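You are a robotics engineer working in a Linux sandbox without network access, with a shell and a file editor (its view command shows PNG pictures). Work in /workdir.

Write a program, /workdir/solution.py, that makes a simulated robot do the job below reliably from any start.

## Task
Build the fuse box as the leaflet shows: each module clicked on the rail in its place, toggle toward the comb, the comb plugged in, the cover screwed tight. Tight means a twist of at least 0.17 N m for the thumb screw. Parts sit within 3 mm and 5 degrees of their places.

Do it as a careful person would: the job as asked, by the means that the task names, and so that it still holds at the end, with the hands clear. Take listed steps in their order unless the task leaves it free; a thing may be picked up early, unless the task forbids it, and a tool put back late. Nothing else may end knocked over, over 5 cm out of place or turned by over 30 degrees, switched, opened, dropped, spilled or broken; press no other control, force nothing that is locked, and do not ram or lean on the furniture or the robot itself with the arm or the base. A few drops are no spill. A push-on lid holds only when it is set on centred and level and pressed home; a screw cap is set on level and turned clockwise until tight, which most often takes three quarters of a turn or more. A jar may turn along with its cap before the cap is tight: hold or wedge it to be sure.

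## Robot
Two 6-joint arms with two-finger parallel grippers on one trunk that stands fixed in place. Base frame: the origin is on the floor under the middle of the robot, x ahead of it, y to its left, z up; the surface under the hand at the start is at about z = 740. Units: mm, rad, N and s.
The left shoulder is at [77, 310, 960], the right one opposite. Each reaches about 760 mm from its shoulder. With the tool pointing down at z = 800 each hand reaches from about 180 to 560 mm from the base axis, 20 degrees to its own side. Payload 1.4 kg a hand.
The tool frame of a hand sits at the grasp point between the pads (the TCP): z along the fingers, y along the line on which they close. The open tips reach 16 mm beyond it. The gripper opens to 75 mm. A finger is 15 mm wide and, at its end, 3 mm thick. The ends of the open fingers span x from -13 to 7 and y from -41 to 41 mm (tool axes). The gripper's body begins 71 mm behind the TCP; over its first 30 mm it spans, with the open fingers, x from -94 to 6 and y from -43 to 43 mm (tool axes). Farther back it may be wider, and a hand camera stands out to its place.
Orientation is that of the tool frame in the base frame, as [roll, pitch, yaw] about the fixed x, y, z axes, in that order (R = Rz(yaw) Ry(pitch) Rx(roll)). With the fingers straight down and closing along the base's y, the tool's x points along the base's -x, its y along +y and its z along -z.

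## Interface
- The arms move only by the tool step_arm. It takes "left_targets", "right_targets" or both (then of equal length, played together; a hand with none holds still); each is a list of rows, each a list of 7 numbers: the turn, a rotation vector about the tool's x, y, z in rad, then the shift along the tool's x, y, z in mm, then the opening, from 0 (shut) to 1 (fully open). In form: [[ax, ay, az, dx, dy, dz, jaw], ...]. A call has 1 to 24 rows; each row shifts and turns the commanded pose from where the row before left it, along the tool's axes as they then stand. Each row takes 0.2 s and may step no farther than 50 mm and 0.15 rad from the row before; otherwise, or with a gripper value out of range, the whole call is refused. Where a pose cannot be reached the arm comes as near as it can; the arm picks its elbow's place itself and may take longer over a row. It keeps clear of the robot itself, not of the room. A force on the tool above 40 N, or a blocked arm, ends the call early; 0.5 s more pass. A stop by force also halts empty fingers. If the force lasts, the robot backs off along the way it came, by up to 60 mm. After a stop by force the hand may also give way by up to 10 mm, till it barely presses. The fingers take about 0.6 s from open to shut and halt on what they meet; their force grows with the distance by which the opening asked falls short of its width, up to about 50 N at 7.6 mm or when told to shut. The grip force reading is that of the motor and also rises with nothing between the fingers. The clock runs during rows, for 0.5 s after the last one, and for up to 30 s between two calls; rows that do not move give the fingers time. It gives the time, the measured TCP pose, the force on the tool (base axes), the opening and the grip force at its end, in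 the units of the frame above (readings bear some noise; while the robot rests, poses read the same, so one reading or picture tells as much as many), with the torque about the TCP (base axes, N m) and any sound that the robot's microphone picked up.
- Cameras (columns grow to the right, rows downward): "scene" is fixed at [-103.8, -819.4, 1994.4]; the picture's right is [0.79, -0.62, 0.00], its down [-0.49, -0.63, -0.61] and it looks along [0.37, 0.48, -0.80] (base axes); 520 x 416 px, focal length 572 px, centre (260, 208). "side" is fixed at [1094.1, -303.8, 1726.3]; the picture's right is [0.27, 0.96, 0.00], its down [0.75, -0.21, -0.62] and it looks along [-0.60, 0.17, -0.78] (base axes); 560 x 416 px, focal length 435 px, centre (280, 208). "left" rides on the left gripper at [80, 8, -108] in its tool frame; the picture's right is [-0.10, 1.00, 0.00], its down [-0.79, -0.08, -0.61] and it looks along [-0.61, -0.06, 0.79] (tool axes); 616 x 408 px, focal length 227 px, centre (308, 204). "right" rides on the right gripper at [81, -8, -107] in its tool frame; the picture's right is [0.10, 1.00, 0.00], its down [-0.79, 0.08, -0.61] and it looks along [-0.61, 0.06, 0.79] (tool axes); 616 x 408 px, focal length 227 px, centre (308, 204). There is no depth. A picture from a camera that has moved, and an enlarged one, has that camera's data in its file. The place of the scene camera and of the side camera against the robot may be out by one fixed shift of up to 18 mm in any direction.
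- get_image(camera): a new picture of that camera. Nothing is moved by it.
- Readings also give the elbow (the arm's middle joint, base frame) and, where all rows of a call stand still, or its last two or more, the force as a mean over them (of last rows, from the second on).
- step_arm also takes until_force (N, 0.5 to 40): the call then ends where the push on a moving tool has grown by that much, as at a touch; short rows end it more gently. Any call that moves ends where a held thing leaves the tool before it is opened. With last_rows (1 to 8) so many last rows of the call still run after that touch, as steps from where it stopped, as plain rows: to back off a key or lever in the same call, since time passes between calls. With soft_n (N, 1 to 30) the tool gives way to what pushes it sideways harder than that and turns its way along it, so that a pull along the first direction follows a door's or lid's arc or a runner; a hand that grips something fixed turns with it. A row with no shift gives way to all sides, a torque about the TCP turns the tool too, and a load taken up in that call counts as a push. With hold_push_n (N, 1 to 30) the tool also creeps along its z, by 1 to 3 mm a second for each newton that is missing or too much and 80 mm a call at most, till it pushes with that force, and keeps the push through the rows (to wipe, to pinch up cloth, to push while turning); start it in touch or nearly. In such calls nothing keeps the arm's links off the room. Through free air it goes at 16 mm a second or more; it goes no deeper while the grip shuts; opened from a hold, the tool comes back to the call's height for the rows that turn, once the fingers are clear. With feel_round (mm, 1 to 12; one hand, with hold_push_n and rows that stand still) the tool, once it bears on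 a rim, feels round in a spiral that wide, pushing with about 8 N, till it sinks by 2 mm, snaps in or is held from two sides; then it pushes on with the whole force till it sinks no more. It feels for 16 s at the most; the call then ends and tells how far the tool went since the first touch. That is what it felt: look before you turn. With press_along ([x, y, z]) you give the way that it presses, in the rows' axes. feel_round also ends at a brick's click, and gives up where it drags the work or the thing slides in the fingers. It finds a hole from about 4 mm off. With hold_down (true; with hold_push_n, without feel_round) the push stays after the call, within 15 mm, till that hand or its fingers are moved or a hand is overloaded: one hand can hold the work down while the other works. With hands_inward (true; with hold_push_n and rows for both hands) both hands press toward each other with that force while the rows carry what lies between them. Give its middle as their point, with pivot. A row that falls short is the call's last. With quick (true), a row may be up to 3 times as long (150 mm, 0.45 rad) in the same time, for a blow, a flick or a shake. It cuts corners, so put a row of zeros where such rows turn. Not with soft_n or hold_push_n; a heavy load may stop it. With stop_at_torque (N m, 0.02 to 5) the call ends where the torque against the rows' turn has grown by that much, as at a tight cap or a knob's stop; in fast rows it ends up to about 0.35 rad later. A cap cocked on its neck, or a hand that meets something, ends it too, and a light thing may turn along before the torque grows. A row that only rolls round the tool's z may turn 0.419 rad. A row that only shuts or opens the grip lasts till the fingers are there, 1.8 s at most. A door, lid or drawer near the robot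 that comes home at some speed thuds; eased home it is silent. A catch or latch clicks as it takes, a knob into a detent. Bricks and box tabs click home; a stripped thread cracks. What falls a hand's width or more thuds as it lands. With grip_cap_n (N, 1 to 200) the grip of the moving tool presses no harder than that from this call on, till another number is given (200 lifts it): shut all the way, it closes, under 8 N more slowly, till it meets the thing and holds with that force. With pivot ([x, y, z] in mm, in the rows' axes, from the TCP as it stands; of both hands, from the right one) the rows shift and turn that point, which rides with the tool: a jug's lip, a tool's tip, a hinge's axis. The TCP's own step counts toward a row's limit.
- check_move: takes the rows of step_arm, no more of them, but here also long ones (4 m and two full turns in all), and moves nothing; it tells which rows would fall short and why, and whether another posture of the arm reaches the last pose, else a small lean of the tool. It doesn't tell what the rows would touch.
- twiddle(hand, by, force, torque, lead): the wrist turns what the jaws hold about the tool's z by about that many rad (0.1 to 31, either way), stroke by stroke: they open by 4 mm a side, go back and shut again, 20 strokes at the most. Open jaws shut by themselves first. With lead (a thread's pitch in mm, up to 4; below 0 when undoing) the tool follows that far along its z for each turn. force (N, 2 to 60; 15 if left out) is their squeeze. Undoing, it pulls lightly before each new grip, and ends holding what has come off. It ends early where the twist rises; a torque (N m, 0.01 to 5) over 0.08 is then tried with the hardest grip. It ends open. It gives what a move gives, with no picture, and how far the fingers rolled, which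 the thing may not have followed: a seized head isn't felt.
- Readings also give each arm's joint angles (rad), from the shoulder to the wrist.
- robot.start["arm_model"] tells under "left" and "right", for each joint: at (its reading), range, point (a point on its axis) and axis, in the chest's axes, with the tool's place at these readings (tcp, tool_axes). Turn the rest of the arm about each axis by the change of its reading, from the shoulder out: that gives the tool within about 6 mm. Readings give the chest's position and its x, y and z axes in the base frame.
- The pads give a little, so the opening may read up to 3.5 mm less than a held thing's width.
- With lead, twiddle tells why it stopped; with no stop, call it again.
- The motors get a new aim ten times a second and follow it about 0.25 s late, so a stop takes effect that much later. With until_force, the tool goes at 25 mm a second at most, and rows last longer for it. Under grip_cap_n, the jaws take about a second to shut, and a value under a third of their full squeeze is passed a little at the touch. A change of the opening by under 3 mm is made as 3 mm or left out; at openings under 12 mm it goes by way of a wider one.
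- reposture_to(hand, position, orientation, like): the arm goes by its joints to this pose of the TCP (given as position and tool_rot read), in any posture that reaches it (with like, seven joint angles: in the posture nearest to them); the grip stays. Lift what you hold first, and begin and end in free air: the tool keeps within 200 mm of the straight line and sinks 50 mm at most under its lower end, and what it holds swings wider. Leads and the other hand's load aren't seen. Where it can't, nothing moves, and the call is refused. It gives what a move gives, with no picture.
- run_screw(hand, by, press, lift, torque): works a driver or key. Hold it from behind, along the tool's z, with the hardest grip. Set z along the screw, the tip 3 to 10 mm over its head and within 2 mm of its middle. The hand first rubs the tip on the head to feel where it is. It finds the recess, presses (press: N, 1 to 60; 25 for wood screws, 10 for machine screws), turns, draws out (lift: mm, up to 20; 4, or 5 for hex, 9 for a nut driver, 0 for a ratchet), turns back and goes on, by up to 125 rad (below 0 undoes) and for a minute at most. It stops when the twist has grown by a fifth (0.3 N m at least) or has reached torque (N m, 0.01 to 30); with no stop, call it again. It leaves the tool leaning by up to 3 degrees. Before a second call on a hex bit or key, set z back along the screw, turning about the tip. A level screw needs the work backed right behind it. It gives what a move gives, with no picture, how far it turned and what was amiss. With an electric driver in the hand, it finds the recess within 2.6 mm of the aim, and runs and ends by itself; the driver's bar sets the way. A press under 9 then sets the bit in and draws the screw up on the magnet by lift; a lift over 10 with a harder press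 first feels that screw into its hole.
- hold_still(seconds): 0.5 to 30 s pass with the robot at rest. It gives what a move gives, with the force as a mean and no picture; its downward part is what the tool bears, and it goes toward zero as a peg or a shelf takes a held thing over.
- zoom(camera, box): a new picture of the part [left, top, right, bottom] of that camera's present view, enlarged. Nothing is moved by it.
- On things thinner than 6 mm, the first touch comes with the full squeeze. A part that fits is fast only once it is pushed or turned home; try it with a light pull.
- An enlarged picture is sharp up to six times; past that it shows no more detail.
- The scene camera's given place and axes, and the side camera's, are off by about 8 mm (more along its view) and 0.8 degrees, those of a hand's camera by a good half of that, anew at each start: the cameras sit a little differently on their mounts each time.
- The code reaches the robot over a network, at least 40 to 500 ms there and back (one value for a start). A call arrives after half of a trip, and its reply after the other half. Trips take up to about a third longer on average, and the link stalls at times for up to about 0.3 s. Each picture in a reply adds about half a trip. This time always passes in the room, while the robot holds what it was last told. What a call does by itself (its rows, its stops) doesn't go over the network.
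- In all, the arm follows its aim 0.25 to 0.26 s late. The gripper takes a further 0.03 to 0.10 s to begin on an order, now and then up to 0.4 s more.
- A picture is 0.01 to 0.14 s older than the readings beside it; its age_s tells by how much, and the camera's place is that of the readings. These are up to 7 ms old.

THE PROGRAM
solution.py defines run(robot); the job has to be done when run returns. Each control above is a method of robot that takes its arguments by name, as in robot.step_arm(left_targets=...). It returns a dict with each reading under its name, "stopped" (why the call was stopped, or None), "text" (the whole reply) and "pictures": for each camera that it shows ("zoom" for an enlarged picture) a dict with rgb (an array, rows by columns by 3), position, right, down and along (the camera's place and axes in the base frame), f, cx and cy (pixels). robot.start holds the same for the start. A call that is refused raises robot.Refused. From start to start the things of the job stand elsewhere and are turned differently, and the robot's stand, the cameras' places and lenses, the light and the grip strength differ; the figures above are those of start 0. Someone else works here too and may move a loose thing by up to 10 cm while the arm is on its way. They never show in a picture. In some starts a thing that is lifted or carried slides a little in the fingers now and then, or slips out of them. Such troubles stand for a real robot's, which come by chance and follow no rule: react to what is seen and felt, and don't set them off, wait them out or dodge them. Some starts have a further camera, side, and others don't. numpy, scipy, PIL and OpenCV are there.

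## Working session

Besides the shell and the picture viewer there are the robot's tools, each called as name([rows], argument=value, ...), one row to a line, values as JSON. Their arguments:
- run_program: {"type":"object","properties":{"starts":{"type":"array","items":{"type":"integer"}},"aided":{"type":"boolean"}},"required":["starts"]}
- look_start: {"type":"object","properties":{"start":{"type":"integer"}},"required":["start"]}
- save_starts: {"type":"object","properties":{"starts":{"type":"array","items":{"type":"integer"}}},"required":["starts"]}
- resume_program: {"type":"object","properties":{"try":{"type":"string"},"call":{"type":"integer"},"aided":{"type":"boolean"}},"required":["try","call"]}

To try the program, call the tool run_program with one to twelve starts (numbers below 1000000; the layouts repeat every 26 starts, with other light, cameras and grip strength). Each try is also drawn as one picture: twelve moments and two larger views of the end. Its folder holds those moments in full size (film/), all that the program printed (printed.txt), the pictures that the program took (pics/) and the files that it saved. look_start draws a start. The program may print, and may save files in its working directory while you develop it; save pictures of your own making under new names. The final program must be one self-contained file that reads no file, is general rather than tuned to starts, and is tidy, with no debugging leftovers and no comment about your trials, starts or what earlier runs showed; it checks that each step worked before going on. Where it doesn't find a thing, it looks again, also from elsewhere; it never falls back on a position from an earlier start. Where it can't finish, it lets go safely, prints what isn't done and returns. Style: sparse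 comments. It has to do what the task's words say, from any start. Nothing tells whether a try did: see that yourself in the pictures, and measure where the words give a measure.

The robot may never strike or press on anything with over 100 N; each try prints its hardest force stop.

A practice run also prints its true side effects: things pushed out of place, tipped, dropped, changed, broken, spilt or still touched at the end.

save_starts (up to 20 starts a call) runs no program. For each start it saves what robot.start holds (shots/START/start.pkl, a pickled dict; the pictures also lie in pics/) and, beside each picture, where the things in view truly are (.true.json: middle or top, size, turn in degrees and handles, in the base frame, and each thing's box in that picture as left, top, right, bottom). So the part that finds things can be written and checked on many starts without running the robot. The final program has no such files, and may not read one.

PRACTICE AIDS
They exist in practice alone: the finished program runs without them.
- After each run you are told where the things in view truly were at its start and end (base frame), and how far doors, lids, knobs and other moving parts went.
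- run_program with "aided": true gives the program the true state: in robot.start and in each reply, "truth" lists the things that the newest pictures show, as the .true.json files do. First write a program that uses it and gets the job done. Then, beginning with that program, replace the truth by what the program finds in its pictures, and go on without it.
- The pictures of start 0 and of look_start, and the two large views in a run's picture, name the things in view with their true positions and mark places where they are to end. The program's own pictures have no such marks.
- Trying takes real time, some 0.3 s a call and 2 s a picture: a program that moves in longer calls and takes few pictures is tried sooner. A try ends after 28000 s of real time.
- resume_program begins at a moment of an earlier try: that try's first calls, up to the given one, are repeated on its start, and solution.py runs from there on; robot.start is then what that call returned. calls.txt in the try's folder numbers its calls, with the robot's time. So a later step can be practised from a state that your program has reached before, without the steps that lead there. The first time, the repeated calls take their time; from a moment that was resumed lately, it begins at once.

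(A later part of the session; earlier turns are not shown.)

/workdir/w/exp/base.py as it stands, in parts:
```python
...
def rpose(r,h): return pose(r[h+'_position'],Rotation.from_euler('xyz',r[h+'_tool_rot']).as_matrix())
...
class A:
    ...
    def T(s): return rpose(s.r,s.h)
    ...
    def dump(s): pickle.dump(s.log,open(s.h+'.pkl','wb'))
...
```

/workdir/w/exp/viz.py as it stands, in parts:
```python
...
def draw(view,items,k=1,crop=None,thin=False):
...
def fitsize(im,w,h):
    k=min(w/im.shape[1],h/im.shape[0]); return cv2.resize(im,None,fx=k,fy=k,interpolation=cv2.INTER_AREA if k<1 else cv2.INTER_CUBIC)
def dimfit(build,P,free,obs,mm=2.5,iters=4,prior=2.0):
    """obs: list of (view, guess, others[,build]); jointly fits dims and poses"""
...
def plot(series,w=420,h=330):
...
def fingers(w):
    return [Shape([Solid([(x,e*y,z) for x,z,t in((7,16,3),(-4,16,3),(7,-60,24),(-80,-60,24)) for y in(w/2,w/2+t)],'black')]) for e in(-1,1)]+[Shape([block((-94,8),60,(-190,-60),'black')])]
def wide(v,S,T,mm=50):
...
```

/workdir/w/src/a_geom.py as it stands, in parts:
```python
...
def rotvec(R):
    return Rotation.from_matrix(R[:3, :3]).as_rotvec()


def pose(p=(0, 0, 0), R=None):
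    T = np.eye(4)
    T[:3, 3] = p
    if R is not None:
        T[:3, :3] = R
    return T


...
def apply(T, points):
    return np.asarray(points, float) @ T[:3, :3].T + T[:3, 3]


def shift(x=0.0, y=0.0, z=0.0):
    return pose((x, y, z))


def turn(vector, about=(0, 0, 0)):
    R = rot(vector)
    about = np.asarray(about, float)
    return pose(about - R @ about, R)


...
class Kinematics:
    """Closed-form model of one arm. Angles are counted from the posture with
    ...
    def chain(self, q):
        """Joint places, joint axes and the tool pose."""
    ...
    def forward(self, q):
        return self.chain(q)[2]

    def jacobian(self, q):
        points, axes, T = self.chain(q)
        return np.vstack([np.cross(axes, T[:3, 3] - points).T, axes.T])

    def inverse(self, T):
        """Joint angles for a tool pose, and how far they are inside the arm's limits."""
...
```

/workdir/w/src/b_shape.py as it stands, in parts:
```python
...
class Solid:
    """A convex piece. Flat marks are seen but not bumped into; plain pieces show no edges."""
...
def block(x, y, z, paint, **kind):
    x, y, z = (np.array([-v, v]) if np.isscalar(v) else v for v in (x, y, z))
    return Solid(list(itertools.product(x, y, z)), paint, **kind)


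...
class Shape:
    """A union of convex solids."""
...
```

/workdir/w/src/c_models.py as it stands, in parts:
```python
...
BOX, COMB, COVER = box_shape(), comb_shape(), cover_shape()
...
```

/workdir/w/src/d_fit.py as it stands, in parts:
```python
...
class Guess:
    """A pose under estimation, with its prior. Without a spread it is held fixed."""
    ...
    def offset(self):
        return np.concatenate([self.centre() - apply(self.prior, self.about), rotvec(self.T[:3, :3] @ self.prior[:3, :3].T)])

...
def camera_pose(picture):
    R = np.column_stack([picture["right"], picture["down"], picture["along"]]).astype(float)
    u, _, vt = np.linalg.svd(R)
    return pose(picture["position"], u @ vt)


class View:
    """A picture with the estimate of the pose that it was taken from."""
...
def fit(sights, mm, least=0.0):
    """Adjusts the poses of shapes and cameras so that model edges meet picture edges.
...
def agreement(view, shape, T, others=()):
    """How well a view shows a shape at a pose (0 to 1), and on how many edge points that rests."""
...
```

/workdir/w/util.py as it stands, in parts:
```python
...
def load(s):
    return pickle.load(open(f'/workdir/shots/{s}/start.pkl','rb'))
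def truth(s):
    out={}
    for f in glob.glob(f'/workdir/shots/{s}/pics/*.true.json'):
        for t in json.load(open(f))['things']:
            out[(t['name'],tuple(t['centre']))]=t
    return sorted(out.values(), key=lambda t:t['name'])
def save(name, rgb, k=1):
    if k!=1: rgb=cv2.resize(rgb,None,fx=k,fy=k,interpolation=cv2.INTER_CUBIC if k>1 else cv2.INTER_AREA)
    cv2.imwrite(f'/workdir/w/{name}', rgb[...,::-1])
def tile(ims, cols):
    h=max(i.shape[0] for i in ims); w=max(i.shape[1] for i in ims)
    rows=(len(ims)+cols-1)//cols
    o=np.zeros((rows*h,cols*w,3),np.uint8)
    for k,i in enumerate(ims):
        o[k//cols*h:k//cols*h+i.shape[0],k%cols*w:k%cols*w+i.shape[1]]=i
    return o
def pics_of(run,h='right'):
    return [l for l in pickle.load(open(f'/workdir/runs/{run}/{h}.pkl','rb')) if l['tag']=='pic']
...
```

```bash
cd /workdir/w/exp; cat m_box.py | head -40; cat > an3.py <<'E'
from viz import *
for run,s in(('005_start2',2),('005_start21',21)):
    b=[t for t in truth(s) if t['name']=='fuse box'][0];B=pose([*b['centre'][:2],740],rot(Z*b['yaw']*DEG))
    st=load(s);out=[]
    for h in('right','left'):
        try: L=pics_of(run,h)
        except Exception: continue
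        for l in L:
            if l['cam']!=h or l['pic']['f']>300: continue
            C=camera_pose(l['pic']);T=rpose(l['r'],h);M=inv(T)@C
            v=View(l['pic'],Guess(C));v.riders=[(f,inv(M),4) for f in fingers(l['r'][h+'_grip_width'])]
            a,G=wide(v,BOX,B,60);fit([(v,BOX,G,[])],2.5);a=agreement(v,BOX,G.T)[0]
            out.append(dict(h=h,T=T,M=M,box=inv(C)@G.T,a=a,q=l['r'][h+'_joint angles'],cmd=l['cmd'],sd=np.sqrt(np.diag(G.covariance))))
            print(h,round(a,2),T[:3,3].round(0),out[-1]['sd'][:3].round(2),(G.T[:3,3]-B[:3,3]).round(0))
    pickle.dump((B,out),open(f'cal{s}.pkl','wb'))
E
OMP_NUM_THREADS=1 python an3.py | awk 'NR%4==1'; ls /workdir/runs/005_start2
```

```text
from viz import *
P=dict(bt=14,bx=150,by=105,by0=0,wx=131,wy=86,wt=3,wz=40,fz=18,px=111.5,py=0,pr=8,pz=89,hr=3,rx=86,ry=-12,rw=35,rz=25.5,pitch=18.35,sx=73.5,st=8,sw=30,sz=40,ly=38,lw=17,lh=16,kx=47,ky=58,kw=78,kh=19,kiw=72,kih=13,kz=27)
def box(P):
    g=type('o',(),P)
    s=[block(g.bx,span(g.by0,2*g.by),(0,g.bt),'wood'),block(g.wx-g.wt,g.wy-g.wt,(g.bt,g.fz),'white',plain=True)]
    s+=frame(span(0,2*g.wx),span(0,2*g.wy),span(0,2*(g.wx-g.wt)),span(0,2*(g.wy-g.wt)),(g.bt,g.wz),'white')
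    s.append(block(g.rx,span(g.ry,g.rw),(g.fz,g.rz),'steel'))
    for e,c in ((-1,'blue'),(1,'green')):
        s+=[drum((e*g.px,g.py,g.fz),(e*g.px,g.py,g.pz),g.pr,'white'),spot((e*g.px,g.py,g.pz),Z,g.hr,'black')]
        s.append(block(span(e*(g.sx+g.st/2),g.st),span(g.ry,g.sw),(g.rz,g.sz),'black'))
        s+=frame(span(e*g.kx,g.kw),span(g.ky,g.kh),span(e*g.kx,g.kiw),span(g.ky,g.kih),(g.fz,g.kz),'white')
        s.append(Solid(list(itertools.product(span(e*g.kx,g.kiw),span(g.ky,g.kih),(g.fz-.5,g.fz+.1))),'any',flat=True,plain=True))
    for i,c in enumerate(['orange','blue','blue','yellow','yellow','red']):
        s.append(label(span((i-1.5)*g.pitch,g.lw),span(g.ly,g.lh),g.fz,c))
    return Shape(s)
def locate(v,S,T,mm,k=1):
    F=Finder(v,k); best=max(((*F.slide(S,turn(Z*a*DEG,T[:3,3])@T,mm),a) for a in (-4,-2,0,2,4)),key=lambda x:x[0])
    return slid(v,S,turn(Z*best[2]*DEG,T[:3,3])@T,best[1])
if __name__=='__main__':
    S=box(P); obs=[]
    for run,c in (('005_start2',(620,-70,-90)),('005_start21',(620,-70,-90)),('007_start2',(620,-70,-90)),('007_start7',(608,-66,-92)),('006_start25',(670,-70,-90))):
        L=pics_of(run)
        L=[L[i] for i in (0,5)]+L[10:] if run[2]=='5' else [l for l in L if l.get('thing',{}).get('name')=='fuse box']
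        for l in L:
            v=View(l['pic'],Guess(camera_pose(l['pic']))); T=pose([c[0],c[1],740],rot(Z*c[2]*DEG))
            if l['cam']=='right': v.riders=[(Shape([block((-94,8),span(e*50,26),(-90,16),'black')]),inv(v.eye.T)@rpose(l['r'],'right'),3) for e in(-1,1)]+[(Shape([block((-94,8),50,(-190,-60),'black')]),inv(v.eye.T)@rpose(l['r'],'right'),3)]
            t=time.time(); G=Guess(locate(v,S,T,45),30,4); fit([(v,S,G,[])],7); sc=agreement(v,S,G.T)
            obs.append((v,G,[],sc[0]))
    print(time.time()-t,np.round([o[3] for o in obs],2))
    good=[o[:3] for o in obs if o[3]>np.median([o[3] for o in obs])]
    free=[k for k in P if k not in('bx','by','by0')]
    dimfit(box,P,free,good,mm=3.5,iters=8); S=box(P)
    pickle.dump((P,[(o[0].rgb,o[0].f,o[0].c,o[0].eye.T,o[1].T) for o in obs]),open('boxfit.pkl','wb'))
    save('a.png',tile([fitsize(draw(v,[(S,G.T,[])],3,20),900,620) for v,G,_ in good[:1]+good[-3:]],2))
right 0.61 [493. -39. 958.] [0.59 0.23 0.54] [21.  9. 12.]
right 0.57 [ 531. -116.  957.] [0.62 0.25 0.52] [20.  8. 17.]
right 0.59 [493. -74. 942.] [0.55 0.27 0.57] [20. 13.  9.]
right 0.48 [ 562. -167.  960.] [0.53 0.34 0.8 ] [23. 12. 12.]
right 0.59 [501. -85. 939.] [0.53 0.23 0.57] [18. 13.  8.]
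right 0.59 [ 554. -114.  898.] [0.47 0.21 0.34] [19.  8. 18.]
right 0.59 [537. -42. 963.] [0.44 0.27 0.47] [19. 11. 12.]
right 0.6 [ 544. -123.  913.] [0.37 0.24 0.33] [21.  7. 14.]
right 0.58 [518. -26. 946.] [0.53 0.26 0.4 ] [16. 16. 15.]
right 0.56 [493. -40. 956.] [0.55 0.22 0.56] [-1.  5.  4.]
right 0.57 [ 531. -116.  956.] [0.61 0.23 0.52] [ 9. -2.  6.]
right 0.55 [493. -74. 943.] [0.52 0.28 0.56] [5. 6. 5.]
right 0.54 [ 561. -165.  960.] [0.47 0.28 0.75] [6. 0. 7.]
right 0.58 [501. -86. 939.] [0.45 0.22 0.5 ] [5. 8. 5.]
right 0.56 [ 553. -114.  899.] [0.52 0.23 0.37] [ 6. -3.  8.]
right 0.56 [536. -43. 961.] [0.45 0.26 0.5 ] [4. 2. 5.]
right 0.57 [ 543. -124.  912.] [0.37 0.25 0.35] [-1.  1.  6.]
right 0.52 [517. -26. 946.] [0.51 0.28 0.41] [ 6. -0.  9.]
calls.txt
film
film.png
pics
printed.txt
right.pkl
solution.py
```

```bash
cd /workdir/w/exp; cat > an4.py <<'E'
from viz import *
from scipy.optimize import least_squares
def grav(K,q):
    P,Ax,T=K.chain(q)
    ms=[(1.3,(P[1]+P[2])/2,1),(1.0,(P[2]+P[3])/2,2),(.45,P[3],2),(.4,P[4],3),(.4,apply(T,(-44,0,-135)),4),(.5,apply(T,(-30,0,-75)),5)]
    return np.array([sum(m*np.cross(c-P[j],-9.81*Z)@Ax[j]/1000 for m,c,k in ms if k>=j) for j in range(6)])
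for s in(2,21):
    B,D=pickle.load(open(f'cal{s}.pkl','rb'));st=load(s);K=Kinematics(st['arm_model']['right'],np.array(st['chest position']))
    D=[d for d in D if d['a']>.45]
    for d in D: d['qq']=K.inverse(d['T'])[0];d['g']=grav(K,d['qq']);d['lag']=K.inverse(d['cmd'])[0]-d['qq']
    print(s,len(D),'q range',np.ptp([d['qq'] for d in D],axis=0),'g',np.mean([d['g'] for d in D],0),np.ptp([d['g'] for d in D],axis=0))
    for name,use in(('off',(0,0,0)),('sag',(1,0,0)),('gain',(0,1,0)),('lag',(0,0,1)),('sag+lag',(1,0,1)),('all',(1,1,1))):
        def res(p,full=False):
            Bt=shift(p[0],p[1])@turn(Z*p[2]/1000,B[:3,3])@B;r=[]
            for d in D:
                q=d['qq']+(p[3:9]+use[0]*p[15:21]*d['g']+use[1]*p[21:27]*d['qq']+use[2]*p[27:33]*np.tanh(d['lag']/.004))/1000
                C=K.forward(q)@d['M']@pose(p[9:12],rot(p[12:15]/1000));E=C@d['box']
                r.append([*(E[:3,3]-Bt[:3,3]),*(rotvec(E[:3,:3]@Bt[:3,:3].T)*200)])
            r=np.array(r)
            return r if full else np.concatenate([r.ravel(),p/np.array([.4,.4,5]+[40]*6+[4]*3+[8]*3+[10]*6+[20]*6+[5]*6)])
        o=least_squares(res,np.zeros(33),loss='soft_l1');p=o.x
        with np.printoptions(precision=1): print(name,np.round(res(p,1).std(0),2).tolist(),'\n   off',p[3:9],'mount',p[9:15],*[p[15+6*i:21+6*i] for i in range(3) if use[i]])
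E
OMP_NUM_THREADS=1 python an4.py
```

```text
2 36 q range [0.532 0.676 1.114 1.016 1.117 2.873] g [ 0.    11.416  6.283  0.839 -0.029  0.014] [0.    4.447 0.745 0.71  0.573 0.097]
off [0.98, 1.48, 1.16, 0.66, 0.89, 0.8] 
   off [ -7.3  15.3 -11.2  60.9  11.9  29.7] mount [-0.  -0.3 -7.1  3.5  1.3  0.2]
sag [1.01, 1.49, 1.08, 0.61, 0.97, 0.78] 
   off [-8.6 24.3 -9.1 61.6 12.3 30.3] mount [-0.1 -1.3 -5.8  4.6  1.3  0.2] [ 0.  -0.7 -1.6  6.   9.1  2.9]
gain [0.94, 1.36, 0.99, 0.64, 1.0, 0.84] 
   off [ -3.7  40.6 -49.5  76.3  12.7  30.8] mount [ 0.1  0.1 -7.1  3.8  1.8  0.4] [-20.6   0.3   8.9   0.4  -8.6  -0.3]
lag [0.43, 0.53, 0.57, 0.52, 0.8, 0.41] 
   off [ -9.2  26.1 -25.5  64.9  13.6  30.9] mount [-0.1  0.5 -7.8  3.3  1.3 -0.1] [-4.2 -1.7  0.1 -0.6 -2.3 -1.4]
sag+lag [0.41, 0.53, 0.5, 0.5, 0.86, 0.37] 
   off [ -9.7  26.3 -37.5  65.7  13.7  31.1] mount [-0.  -0.2 -6.6  4.2  1.3 -0.2] [-0.  -0.2  1.7  1.9  7.4 -0.1] [-4.2 -1.6  0.  -0.7 -2.1 -1.3]
all [0.41, 0.42, 0.55, 0.52, 0.87, 0.5] 
   off [ -7.4  26.6 -50.5  72.3  13.6  31.3] mount [ 0.   0.4 -7.1  4.2  1.6 -0. ] [-0.   0.9  1.8  3.8  2.9 -1.2] [-9.5 -3.   6.8  5.  -4.6  0.3] [-3.9 -1.6 -0.1 -0.7 -1.9 -1.1]
21 36 q range [0.532 0.688 1.134 1.034 1.124 2.871] g [ 0.    11.407  6.285  0.84  -0.029  0.014] [0.    4.492 0.766 0.706 0.576 0.098]
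off [0.85, 1.53, 0.9, 0.59, 0.57, 0.81] 
   off [ -3.8   4.2   1.   14.4  -6.7 -37. ] mount [ 5.1 -1.9 -0.2  0.3 -2.4 -2.9]
sag [0.83, 1.57, 0.89, 0.54, 0.61, 0.79] 
   off [ -4.6  10.5  -5.8  14.6  -6.7 -36.8] mount [ 5.1 -2.5  0.6  0.9 -2.3 -2.9] [-0.  -0.4  0.1  4.6  3.7  1.9]
gain [0.74, 1.44, 0.83, 0.55, 0.58, 0.81] 
   off [  0.3  15.8 -15.5  20.   -6.3 -36.4] mount [ 5.1 -1.5 -0.6 -0.3 -1.8 -2.3] [-14.3  -0.5   2.7  -1.7  -5.9  -0.4]
lag [0.35, 0.44, 0.57, 0.46, 0.48, 0.45] 
   off [ -5.2  13.5  -9.7  16.   -5.6 -35.4] mount [ 5.1 -0.9 -1.1  0.1 -2.3 -2.7] [-3.9 -1.5 -0.4 -0.6 -2.  -1. ]
sag+lag [0.29, 0.46, 0.5, 0.45, 0.5, 0.43] 
   off [ -5.3  12.5 -27.7  17.1  -5.6 -35.4] mount [ 5.2 -1.3 -0.3  0.5 -2.3 -2.7] [-0.  -0.   2.8  0.5  3.4 -1.1] [-3.9 -1.5 -0.4 -0.6 -2.  -1. ]
all [0.28, 0.4, 0.51, 0.45, 0.5, 0.45] 
   off [ -4.2   3.9 -26.1  19.7  -5.5 -35.2] mount [ 5.2 -1.3 -0.4  0.3 -2.2 -2.6] [-0.   1.2  2.2  0.5  1.5 -1.3] [-3.2 -5.7  2.7  1.1 -2.6  0.1] [-3.8 -1.4 -0.4 -0.6 -1.9 -1. ]
```

```bash
cd /workdir/w/exp; cat > an5.py <<'E'
from viz import *
ims=[]
for run in('007_start2','007_start7'):
  for h in('left','right'):
    L=[l for l in pics_of(run,h) if 'thing' not in l]
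    print(run,h,[(l['cam'],round(l['pic']['f']),round(l['r'][h+'_grip_width'])) for l in L])
ims=[load(s)['pictures'][h]['rgb'] for s,h in((1,'left'),(3,'right'),(4,'left'),(5,'right'),(8,'left'),(9,'right'))]
save('a.png',tile(ims,2))
E
OMP_NUM_THREADS=1 python an5.py
```

```text
007_start2 left [('left', 227, 75), ('left', 227, 75), ('left', 227, 75), ('left', 227, 75), ('left', 227, 75), ('left', 227, 75), ('left', 227, 75), ('left', 227, 75), ('left', 227, 75), ('left', 227, 75), ('left', 227, 75), ('left', 227, 75)]
007_start2 right [('scene', 1788, 75), ('scene', 1118, 75), ('side', 3430, 75), ('scene', 1788, 0), ('scene', 1118, 0), ('side', 3426, 0), ('scene', 1788, 75), ('scene', 1118, 75), ('side', 3426, 75), ('scene', 1788, 0), ('scene', 1118, 0), ('side', 3430, 0), ('right', 227, 75), ('right', 568, 75), ('right', 227, 45), ('right', 568, 45), ('right', 227, 20), ('right', 568, 20), ('right', 227, 0), ('right', 568, 0), ('right', 227, 75), ('right', 227, 75), ('right', 227, 75), ('right', 227, 75), ('right', 227, 75), ('right', 227, 75), ('right', 227, 75), ('right', 227, 75), ('right', 227, 75), ('right', 227, 75), ('right', 227, 75), ('right', 227, 75), ('right', 227, 40), ('right', 227, 3), ('scene', 447, 40)]
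007_start7 left [('left', 227, 75), ('left', 227, 75), ('left', 227, 75), ('left', 227, 75), ('left', 227, 75), ('left', 227, 75), ('left', 227, 75), ('left', 227, 75), ('left', 227, 75), ('left', 227, 75), ('left', 227, 75), ('left', 227, 75)]
007_start7 right [('right', 227, 75), ('right', 227, 75), ('right', 227, 75), ('right', 227, 75), ('right', 227, 75), ('right', 227, 75), ('right', 227, 75), ('right', 227, 75), ('right', 227, 75), ('right', 227, 75), ('right', 227, 75), ('right', 227, 73)]
```

View /workdir/w/a.png

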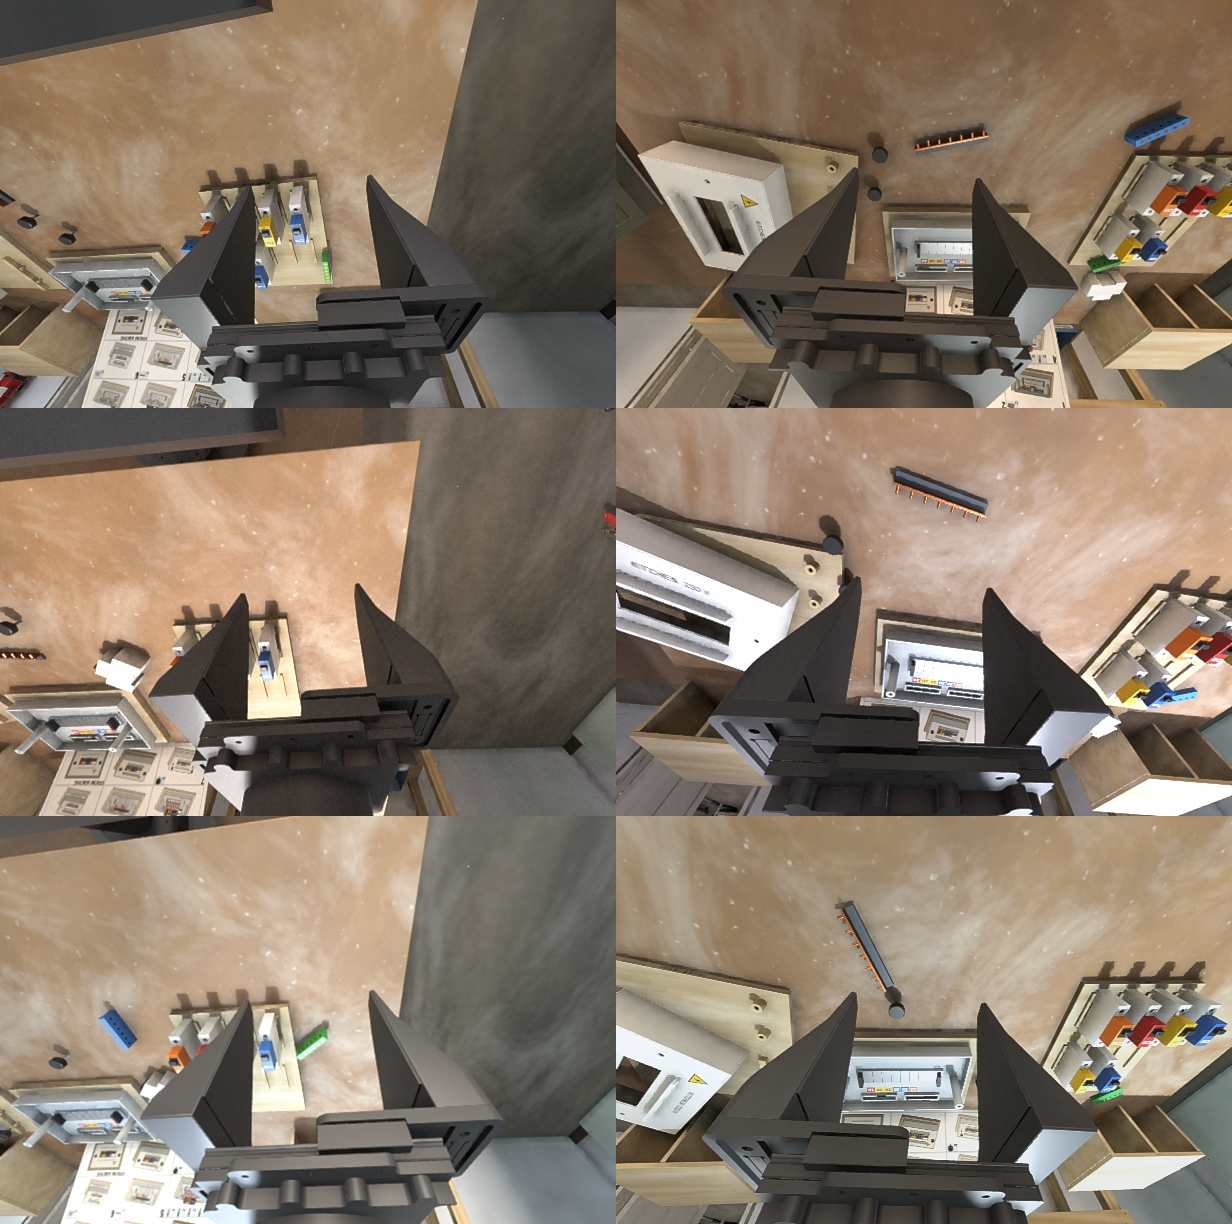

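```bash
cd /workdir/w/exp; cat > an5.py <<'E'
from viz import *
L=[l for l in pics_of('007_start2','right') if 'thing' not in l and l['cam']=='right']
ims=[L[i]['pic']['rgb'] for i in(1,3,5,7)]
g=lambda im:(255*(im/255.)**.7).astype(np.uint8)
big=cv2.resize(load(8)['pictures']['left']['rgb'][160:400,110:520],None,fx=3,fy=3,interpolation=cv2.INTER_CUBIC)
save('a.png',g(np.vstack([tile(ims,2)[:,:1230],big])))
E
OMP_NUM_THREADS=1 python an5.py
```

```text
(no output)
```

View /workdir/w/a.png

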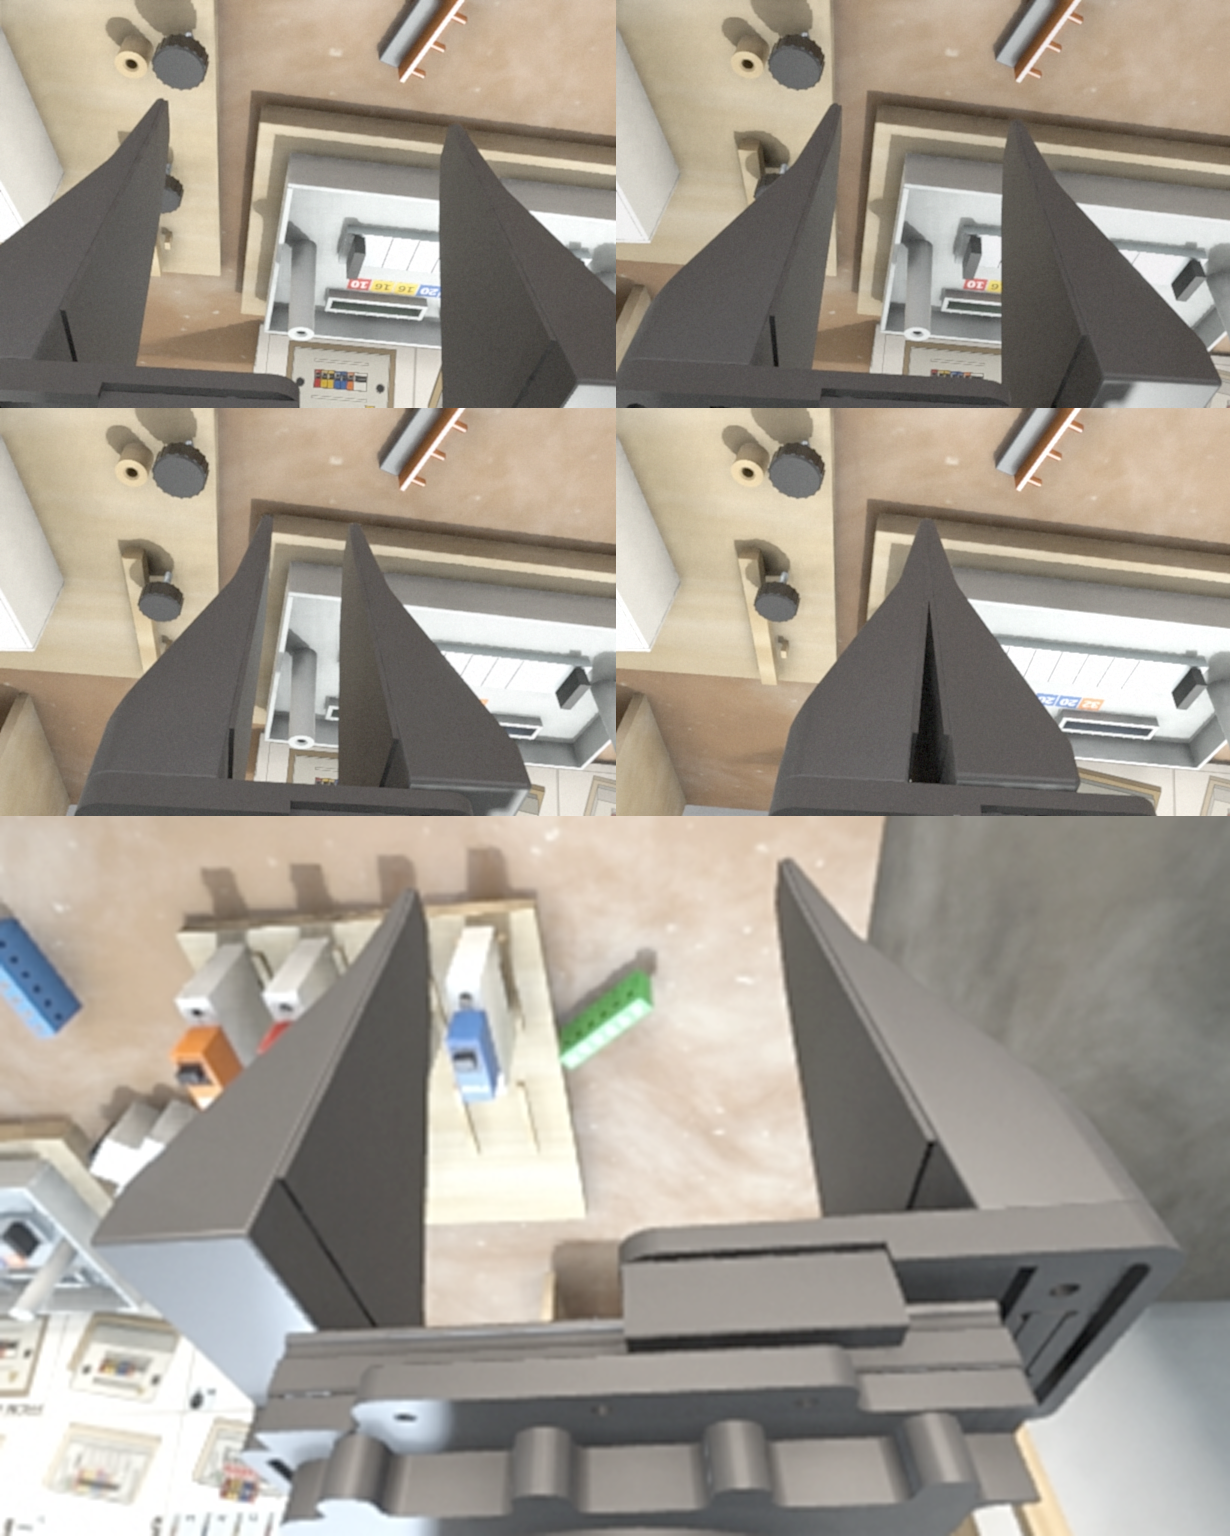

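```bash
cd /workdir/w/exp; cat > m_fing.py <<'E'
from viz import *
P=dict(z0=16,f0=6,b0=-4.5,i0=0,o0=2.5, z1=-8,f1=7,b1=-27,i1=0,o1=7, z2=-45,f2=7,b2=-65,i2=1.5,o2=22, z3=-60,f3=7,b3=-80,i3=2.5,o3=23)
def mkb(w):
    def build(P):
        lv=[[(P[a+str(k)],P[b+str(k)]+w/2,P['z'+str(k)]) for a in'fb' for b in'io'] for k in range(4)]
        return Shape([Solid(np.array(lv[k]+lv[k+1])*[1,e,1],'black') for k in range(3) for e in(-1,1)])
    return build
BODY=Shape([block((-94,8),70,(-190,-57),'black')])
obs=[];B={}
def add(pic,r,h):
    w=round(r[h+'_grip_width']);B.setdefault(w,mkb(w))
    C=camera_pose(pic);M=inv(rpose(r,h))@C;v=View(pic,Guess(M));G=Guess(np.eye(4),4,.5,M[:3,3])
    obs.append([v,G,[(BODY,np.eye(4),0)],B[w]])
for s in range(26):
    st=load(s)
    for h in('left','right'): add(st['pictures'][h],st,h)
for l in [l for l in pics_of('007_start2','right') if 'thing' not in l and l['cam']=='right'][:8]: add(l['pic'],l['r'],'right')
def refit(mm):
    for o in obs:
        S=o[3](P);fit([(o[0],S,o[1],o[2])],mm);o[2]=[(BODY,o[1].T,0)]
    print(np.mean([o[1].offset() for o in obs[:52]],0),np.std([o[1].offset() for o in obs[:52]],0))
import viz
for it in range(3):
    refit(10);dimfit(None,P,[k for k in P if k not in('z0','z3','b3')],obs,mm=2,iters=4,prior=1.5)
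refit(5)
print(np.round([agreement(o[0],o[3](P),o[1].T,o[2])[0] for o in obs],2))
for o in obs[52:]: print(o[1].offset())
save('a.png',tile([fitsize(draw(o[0],[(o[3](P),o[1].T,o[2])],3,20),620,330) for o in obs[:2]+obs[16:18]+obs[55::2]],2))
E
OMP_NUM_THREADS=1 python m_fing.py
```

```text
[ 0.227 -0.094 -2.615 -0.    -0.002 -0.   ] [4.255 2.361 4.489 0.004 0.002 0.003]
score 0.388 f0=6.72(0.41) b0=-4.87(0.52) i0=-1.04(0.06) o0=1.94(0.11) z1=-5.61(0.22) f1=6.01(0.41) b1=-25.26(0.48) i1=-0.17(0.06) o1=5.73(0.10) z2=-45.01(0.17) f2=6.70(0.40) b2=-59.44(0.74) i2=2.18(0.06) o2=21.30(0.11) f3=9.55(0.42) i3=1.32(0.10) o3=21.16(0.15)
[ 1.122  0.047 -4.375  0.     0.002  0.   ] [4.298 2.458 4.905 0.003 0.002 0.003]
score 0.399 f0=6.58(0.41) b0=-4.94(0.53) i0=-1.08(0.06) o0=2.07(0.11) z1=-3.33(0.23) f1=5.50(0.41) b1=-24.05(0.48) i1=-0.20(0.06) o1=5.29(0.11) z2=-44.96(0.18) f2=6.59(0.40) b2=-59.46(0.69) i2=2.03(0.06) o2=21.13(0.11) f3=9.29(0.42) i3=2.82(0.10) o3=21.15(0.16)
[ 1.437  0.069 -4.418  0.     0.001  0.   ] [4.248 2.413 4.604 0.003 0.003 0.004]
score 0.41 f0=6.31(0.41) b0=-4.99(0.54) i0=-1.06(0.06) o0=2.13(0.11) z1=-2.55(0.24) f1=5.46(0.41) b1=-22.79(0.48) i1=-0.38(0.06) o1=4.84(0.11) z2=-44.81(0.17) f2=6.27(0.40) b2=-59.64(0.67) i2=2.07(0.05) o2=21.13(0.10) f3=7.98(0.42) i3=4.04(0.11) o3=22.06(0.16)
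[ 1.534  0.055 -4.031  0.     0.001  0.   ] [4.343 2.451 5.279 0.003 0.002 0.004]
[0.31 0.35 0.38 0.63 0.34 0.39 0.15 0.18 0.16 0.44 0.54 0.35 0.25 0.29 0.64 0.63 0.48 0.6  0.28 0.43 0.41 0.5  0.52 0.57 0.48 0.45 0.62 0.61 0.48 0.27 0.23 0.49 0.65
 0.52 0.49 0.51 0.47 0.45 0.26 0.23 0.6  0.56 0.36 0.34 0.42 0.42 0.44 0.56 0.48 0.55 0.59 0.54 0.36 0.36 0.4  0.39 0.39 0.36 0.53 0.45]
[-3.18   1.222  1.069  0.004 -0.001 -0.003]
[-3.282  1.187  1.521  0.001 -0.002 -0.   ]
[-1.967  0.928 -0.405 -0.    -0.003 -0.001]
[-1.789  1.101 -0.316  0.    -0.005  0.   ]
[ 1.873  1.074 -7.004  0.005 -0.002 -0.   ]
[ 0.579  0.808 -4.907  0.     0.001  0.   ]
[-0.501  1.321 -3.463 -0.001 -0.004  0.005]
[ 1.303  1.176 -6.442  0.004 -0.005 -0.002]
```

View /workdir/w/a.png

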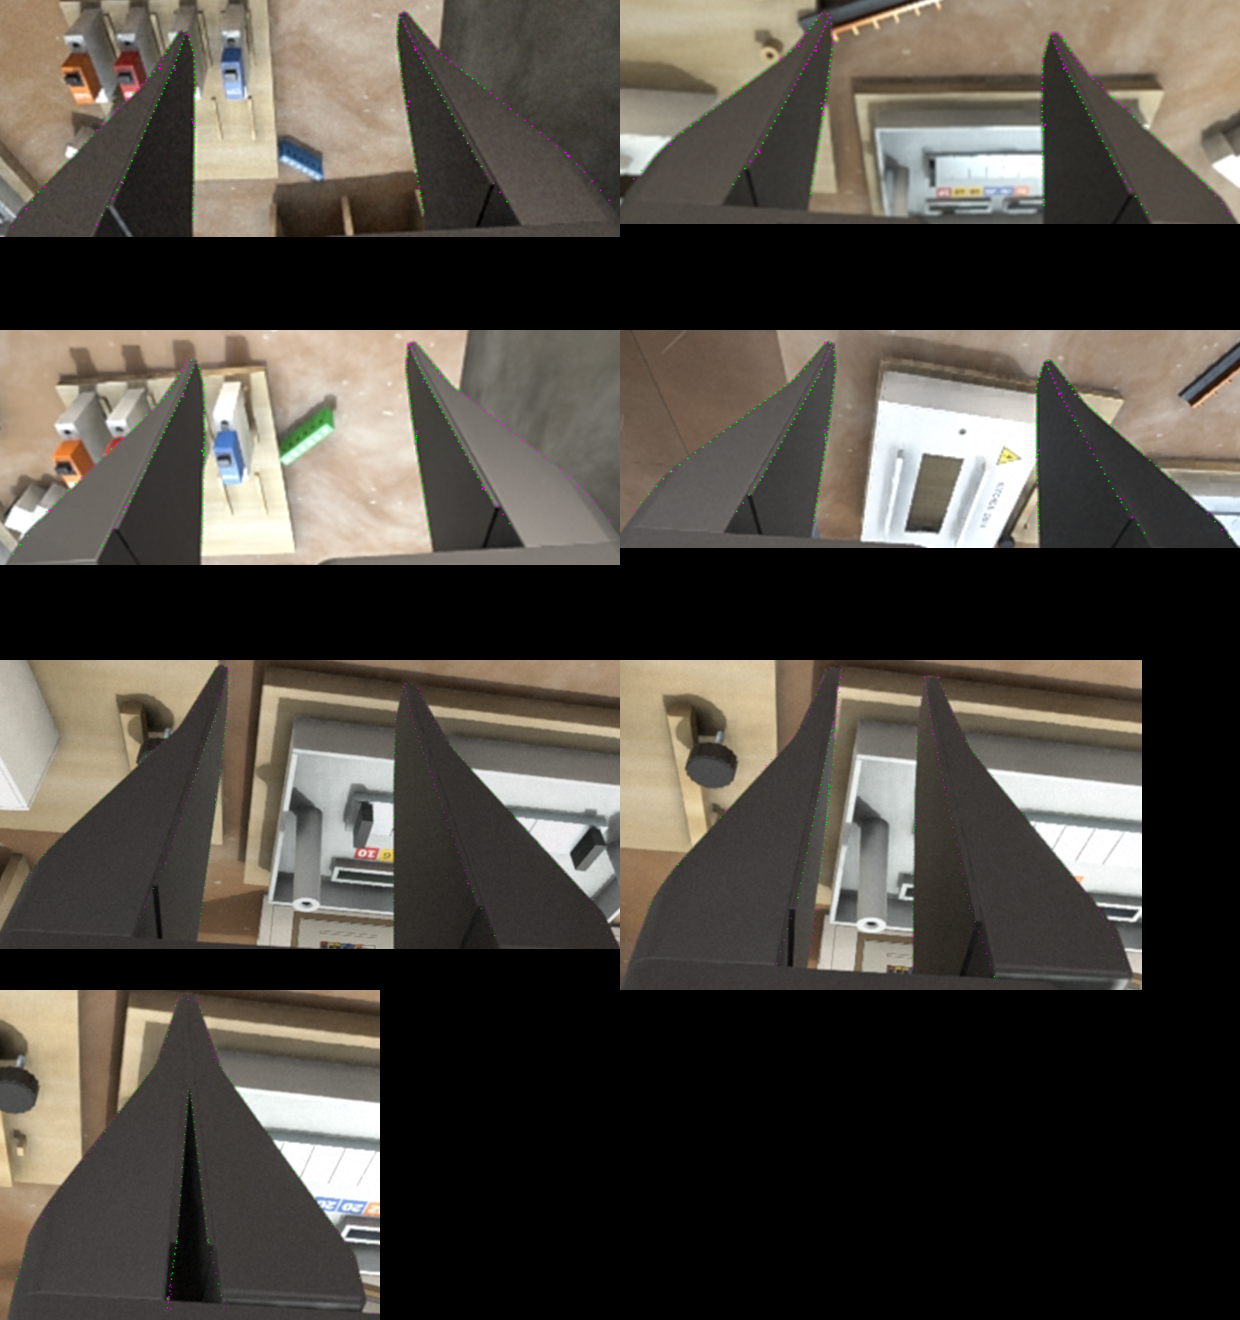

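```bash
cd /workdir/w/exp; cat > an6.py <<'E'
from viz import *
st=load(10);K=Kinematics(st['arm_model']['right'],np.array(st['chest position']))
S=[]
for run in('009_start10','005_start2','008_start10'):
    L=[l for l in pickle.load(open(f'/workdir/runs/{run}/right.pkl','rb')) if l['tag'] not in('pic','repo')]
    lag=[];tau=[]
    for l in L:
        r=l['r'];q=K.inverse(rpose(r,'right'))[0];J=K.jacobian(q);J[:3]/=1000
        lag.append(K.inverse(l['cmd'])[0]-q);tau.append(-J.T@np.r_[r['right_ft_force'],r['right_moment']])
    lag=np.array(lag);tau=np.array(tau);S.append((lag,tau))
    f=[np.polyfit(lag[:,j],tau[:,j],1) for j in range(6)]
    print(run,len(L),np.array(f).T,[round(np.std(tau[:,j]-np.polyval(f[j],lag[:,j])),3) for j in range(6)])
lag,tau=S[0]
save('a.png',tile(plot([(f'j{j+1}',[np.c_[lag[:,j]*1e3,tau[:,j]]]) for j in range(6)],400,280),3))
print(K.low,K.high)
E
OMP_NUM_THREADS=1 python an6.py
```

```text
009_start10 73 [[ 12.76  -33.666 158.72  -79.626   4.296  -8.189]
 [  0.019  -0.433   0.38   -0.318  -0.      0.029]] [np.float64(0.309), np.float64(0.892), np.float64(1.062), np.float64(1.572), np.float64(0.107), np.float64(0.117)]
005_start2 37 [[   7.697  -38.849  156.423 -100.695    8.215   -0.651]
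 [  -0.169   -0.41    -0.135   -0.499   -0.039   -0.091]] [np.float64(0.701), np.float64(1.034), np.float64(1.155), np.float64(1.907), np.float64(0.283), np.float64(0.324)]Traceback (most recent call last):
  File "/workdir/w/exp/an6.py", line 5, in <module>
    L=[l for l in pickle.load(open(f'/workdir/runs/{run}/right.pkl','rb')) if l['tag'] not in('pic','repo')]
                              ~~~~^^^^^^^^^^^^^^^^^^^^^^^^^^^^^^^^^^^^^^^
FileNotFoundError: [Errno 2] No such file or directory: '/workdir/runs/008_start10/right.pkl'
```

View /workdir/w/a.png

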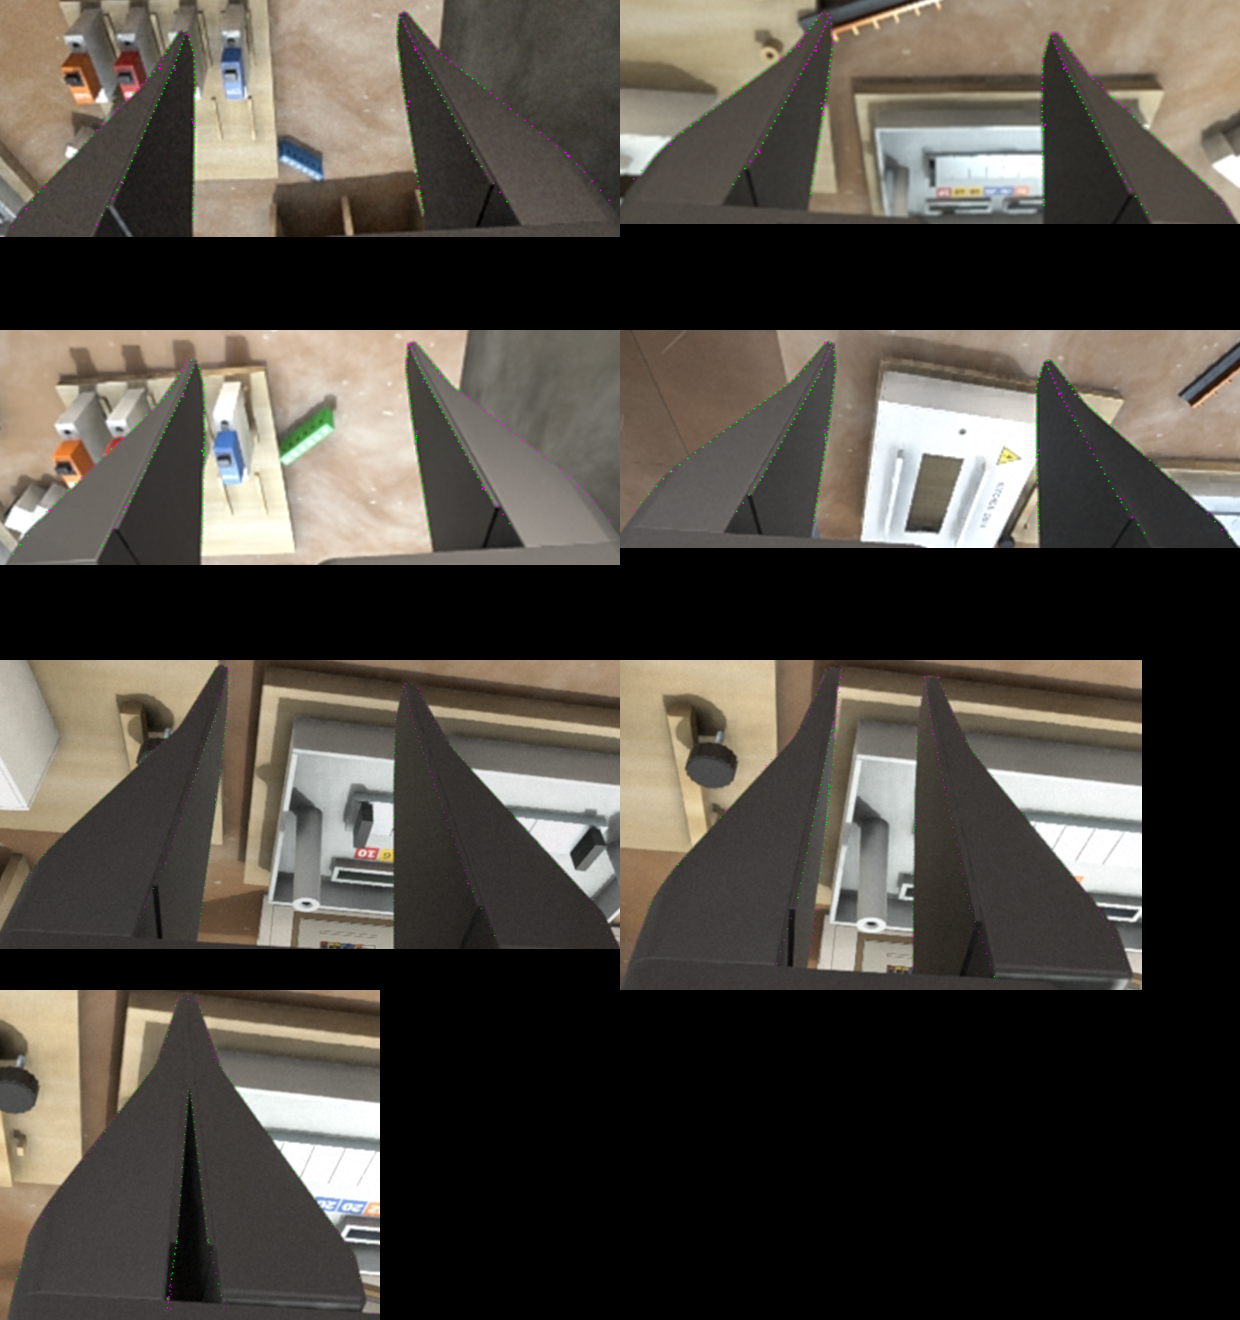

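```bash
cd /workdir/w/exp; cat > an6.py <<'E'
from viz import *
st=load(10);K=Kinematics(st['arm_model']['right'],np.array(st['chest position']))
for run in('009_start10','005_start2','005_start21'):
    L=[l for l in pickle.load(open(f'/workdir/runs/{run}/right.pkl','rb')) if l['tag'] not in('pic','repo')]
    D=[]
    for l in L:
        r=l['r'];q=K.inverse(rpose(r,'right'))[0];J=K.jacobian(q);J[:3]/=1000
        D.append((J,K.inverse(l['cmd'])[0]-q,np.r_[r['right_ft_force'],r['right_moment']]))
    for name,f in (('pos',lambda J:np.vstack([np.linalg.pinv(J[:3].T),np.zeros((3,6))])),('full',lambda J:np.linalg.inv(J.T)))+tuple((f'dls{l}',(lambda l:lambda J:np.linalg.solve(J@J.T+l*l*np.eye(6),J))(l)) for l in(.02,.05,.1,.2)):
        A=np.vstack([(f(J)*(-lag))[:3] for J,lag,w in D]);b=np.concatenate([w[:3] for J,lag,w in D]);A=np.c_[A,np.tile(np.eye(3),(len(D),1))]
        x=np.linalg.lstsq(A,b,rcond=None)[0];print(run,name,x.round(1),(A@x-b).std().round(2),b.std().round(2))
    A=np.vstack([(np.linalg.inv(J.T)*(-lag))[3:] for J,lag,w in D]);b=np.concatenate([w[3:] for J,lag,w in D]);x=np.linalg.lstsq(A,b,rcond=None)[0];print('moment',x.round(1),(A@x-b).std().round(2),b.std().round(2))
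print(K.low,K.high)
E
OMP_NUM_THREADS=1 python an6.py
```

```text
009_start10 pos [ 29.3  28.6 308.4  34.6  -7.  150.9   1.8   0.9  -0.2] 2.1 5.08
009_start10 full [36.4 44.3 39.3 -3.4 10.3 -7.   0.2  0.2  0.1] 1.8 5.08
009_start10 dls0.02 [36.5 45.5 41.2 -3.1 10.5 -7.1  0.2  0.2  0.1] 1.8 5.08
009_start10 dls0.05 [36.8 50.7 51.7 -1.5 11.  -7.4  0.3  0.3  0.1] 1.79 5.08
009_start10 dls0.1 [38.2 61.9 93.   4.1 12.5 -7.8  0.5  0.4  0.2] 1.83 5.08
009_start10 dls0.2 [ 43.8  81.4 270.6  15.2  17.4  -8.2   0.9   0.6   0.3] 1.94 5.08
moment [-3.5  0.4 -0.5  2.8  3.4  5.4] 0.03 0.08
005_start2 pos [-16.8  21.1 263.1   4.2 -16.7   6.2  -1.1  -0.2  -0.4] 2.99 6.92
005_start2 full [38.7 53.2 17.4  3.6  5.2 -1.2  0.7  0.3  0.2] 2.28 6.92
005_start2 dls0.02 [39.9 54.9 21.6  5.9  6.7 -1.3  0.5  0.2  0.1] 2.1 6.92
005_start2 dls0.05 [44.  59.9 41.2 13.  11.6 -1.  -0.2 -0.1 -0.3] 1.8 6.92
005_start2 dls0.1 [49.2 68.7 96.2 21.5 18.8  2.4 -1.1 -0.5 -0.8] 2.16 6.92
005_start2 dls0.2 [ 58.2  86.8 282.7  30.9  30.4  18.1  -1.7  -0.7  -1.2] 2.81 6.92
moment [ 6.9  0.9 -1.3  3.   5.5  3.8] 0.04 0.1
005_start21 pos [  9.9  36.2 207.1   0.5 -21.4 -35.1  -1.8  -0.7  -0.4] 3.5 6.34
005_start21 full [54.  69.7  4.4 18.1  0.5 -6.3  0.   0.1  0. ] 1.88 6.34
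005_start21 dls0.02 [55.  72.3  6.5 21.6  2.2 -6.5 -0.2 -0.  -0.1] 1.88 6.34
005_start21 dls0.05 [58.1 78.5 19.2 32.7  7.  -7.  -0.9 -0.3 -0.5] 2.06 6.34
005_start21 dls0.1 [62.6 87.3 61.6 46.  11.9 -5.9 -1.6 -0.6 -1. ] 2.55 6.34
005_start21 dls0.2 [ 75.4 106.6 213.9  62.2  15.4   2.5  -2.   -0.8  -1.3] 3.1 6.34
moment [ 3.3  1.4 -1.5  3.1  5.5  4.6] 0.04 0.09
[-2.583 -1.536 -1.536 -3.107 -1.536 -2.059] [ 3.019  2.059  1.484 -0.035  1.536  2.059]
```

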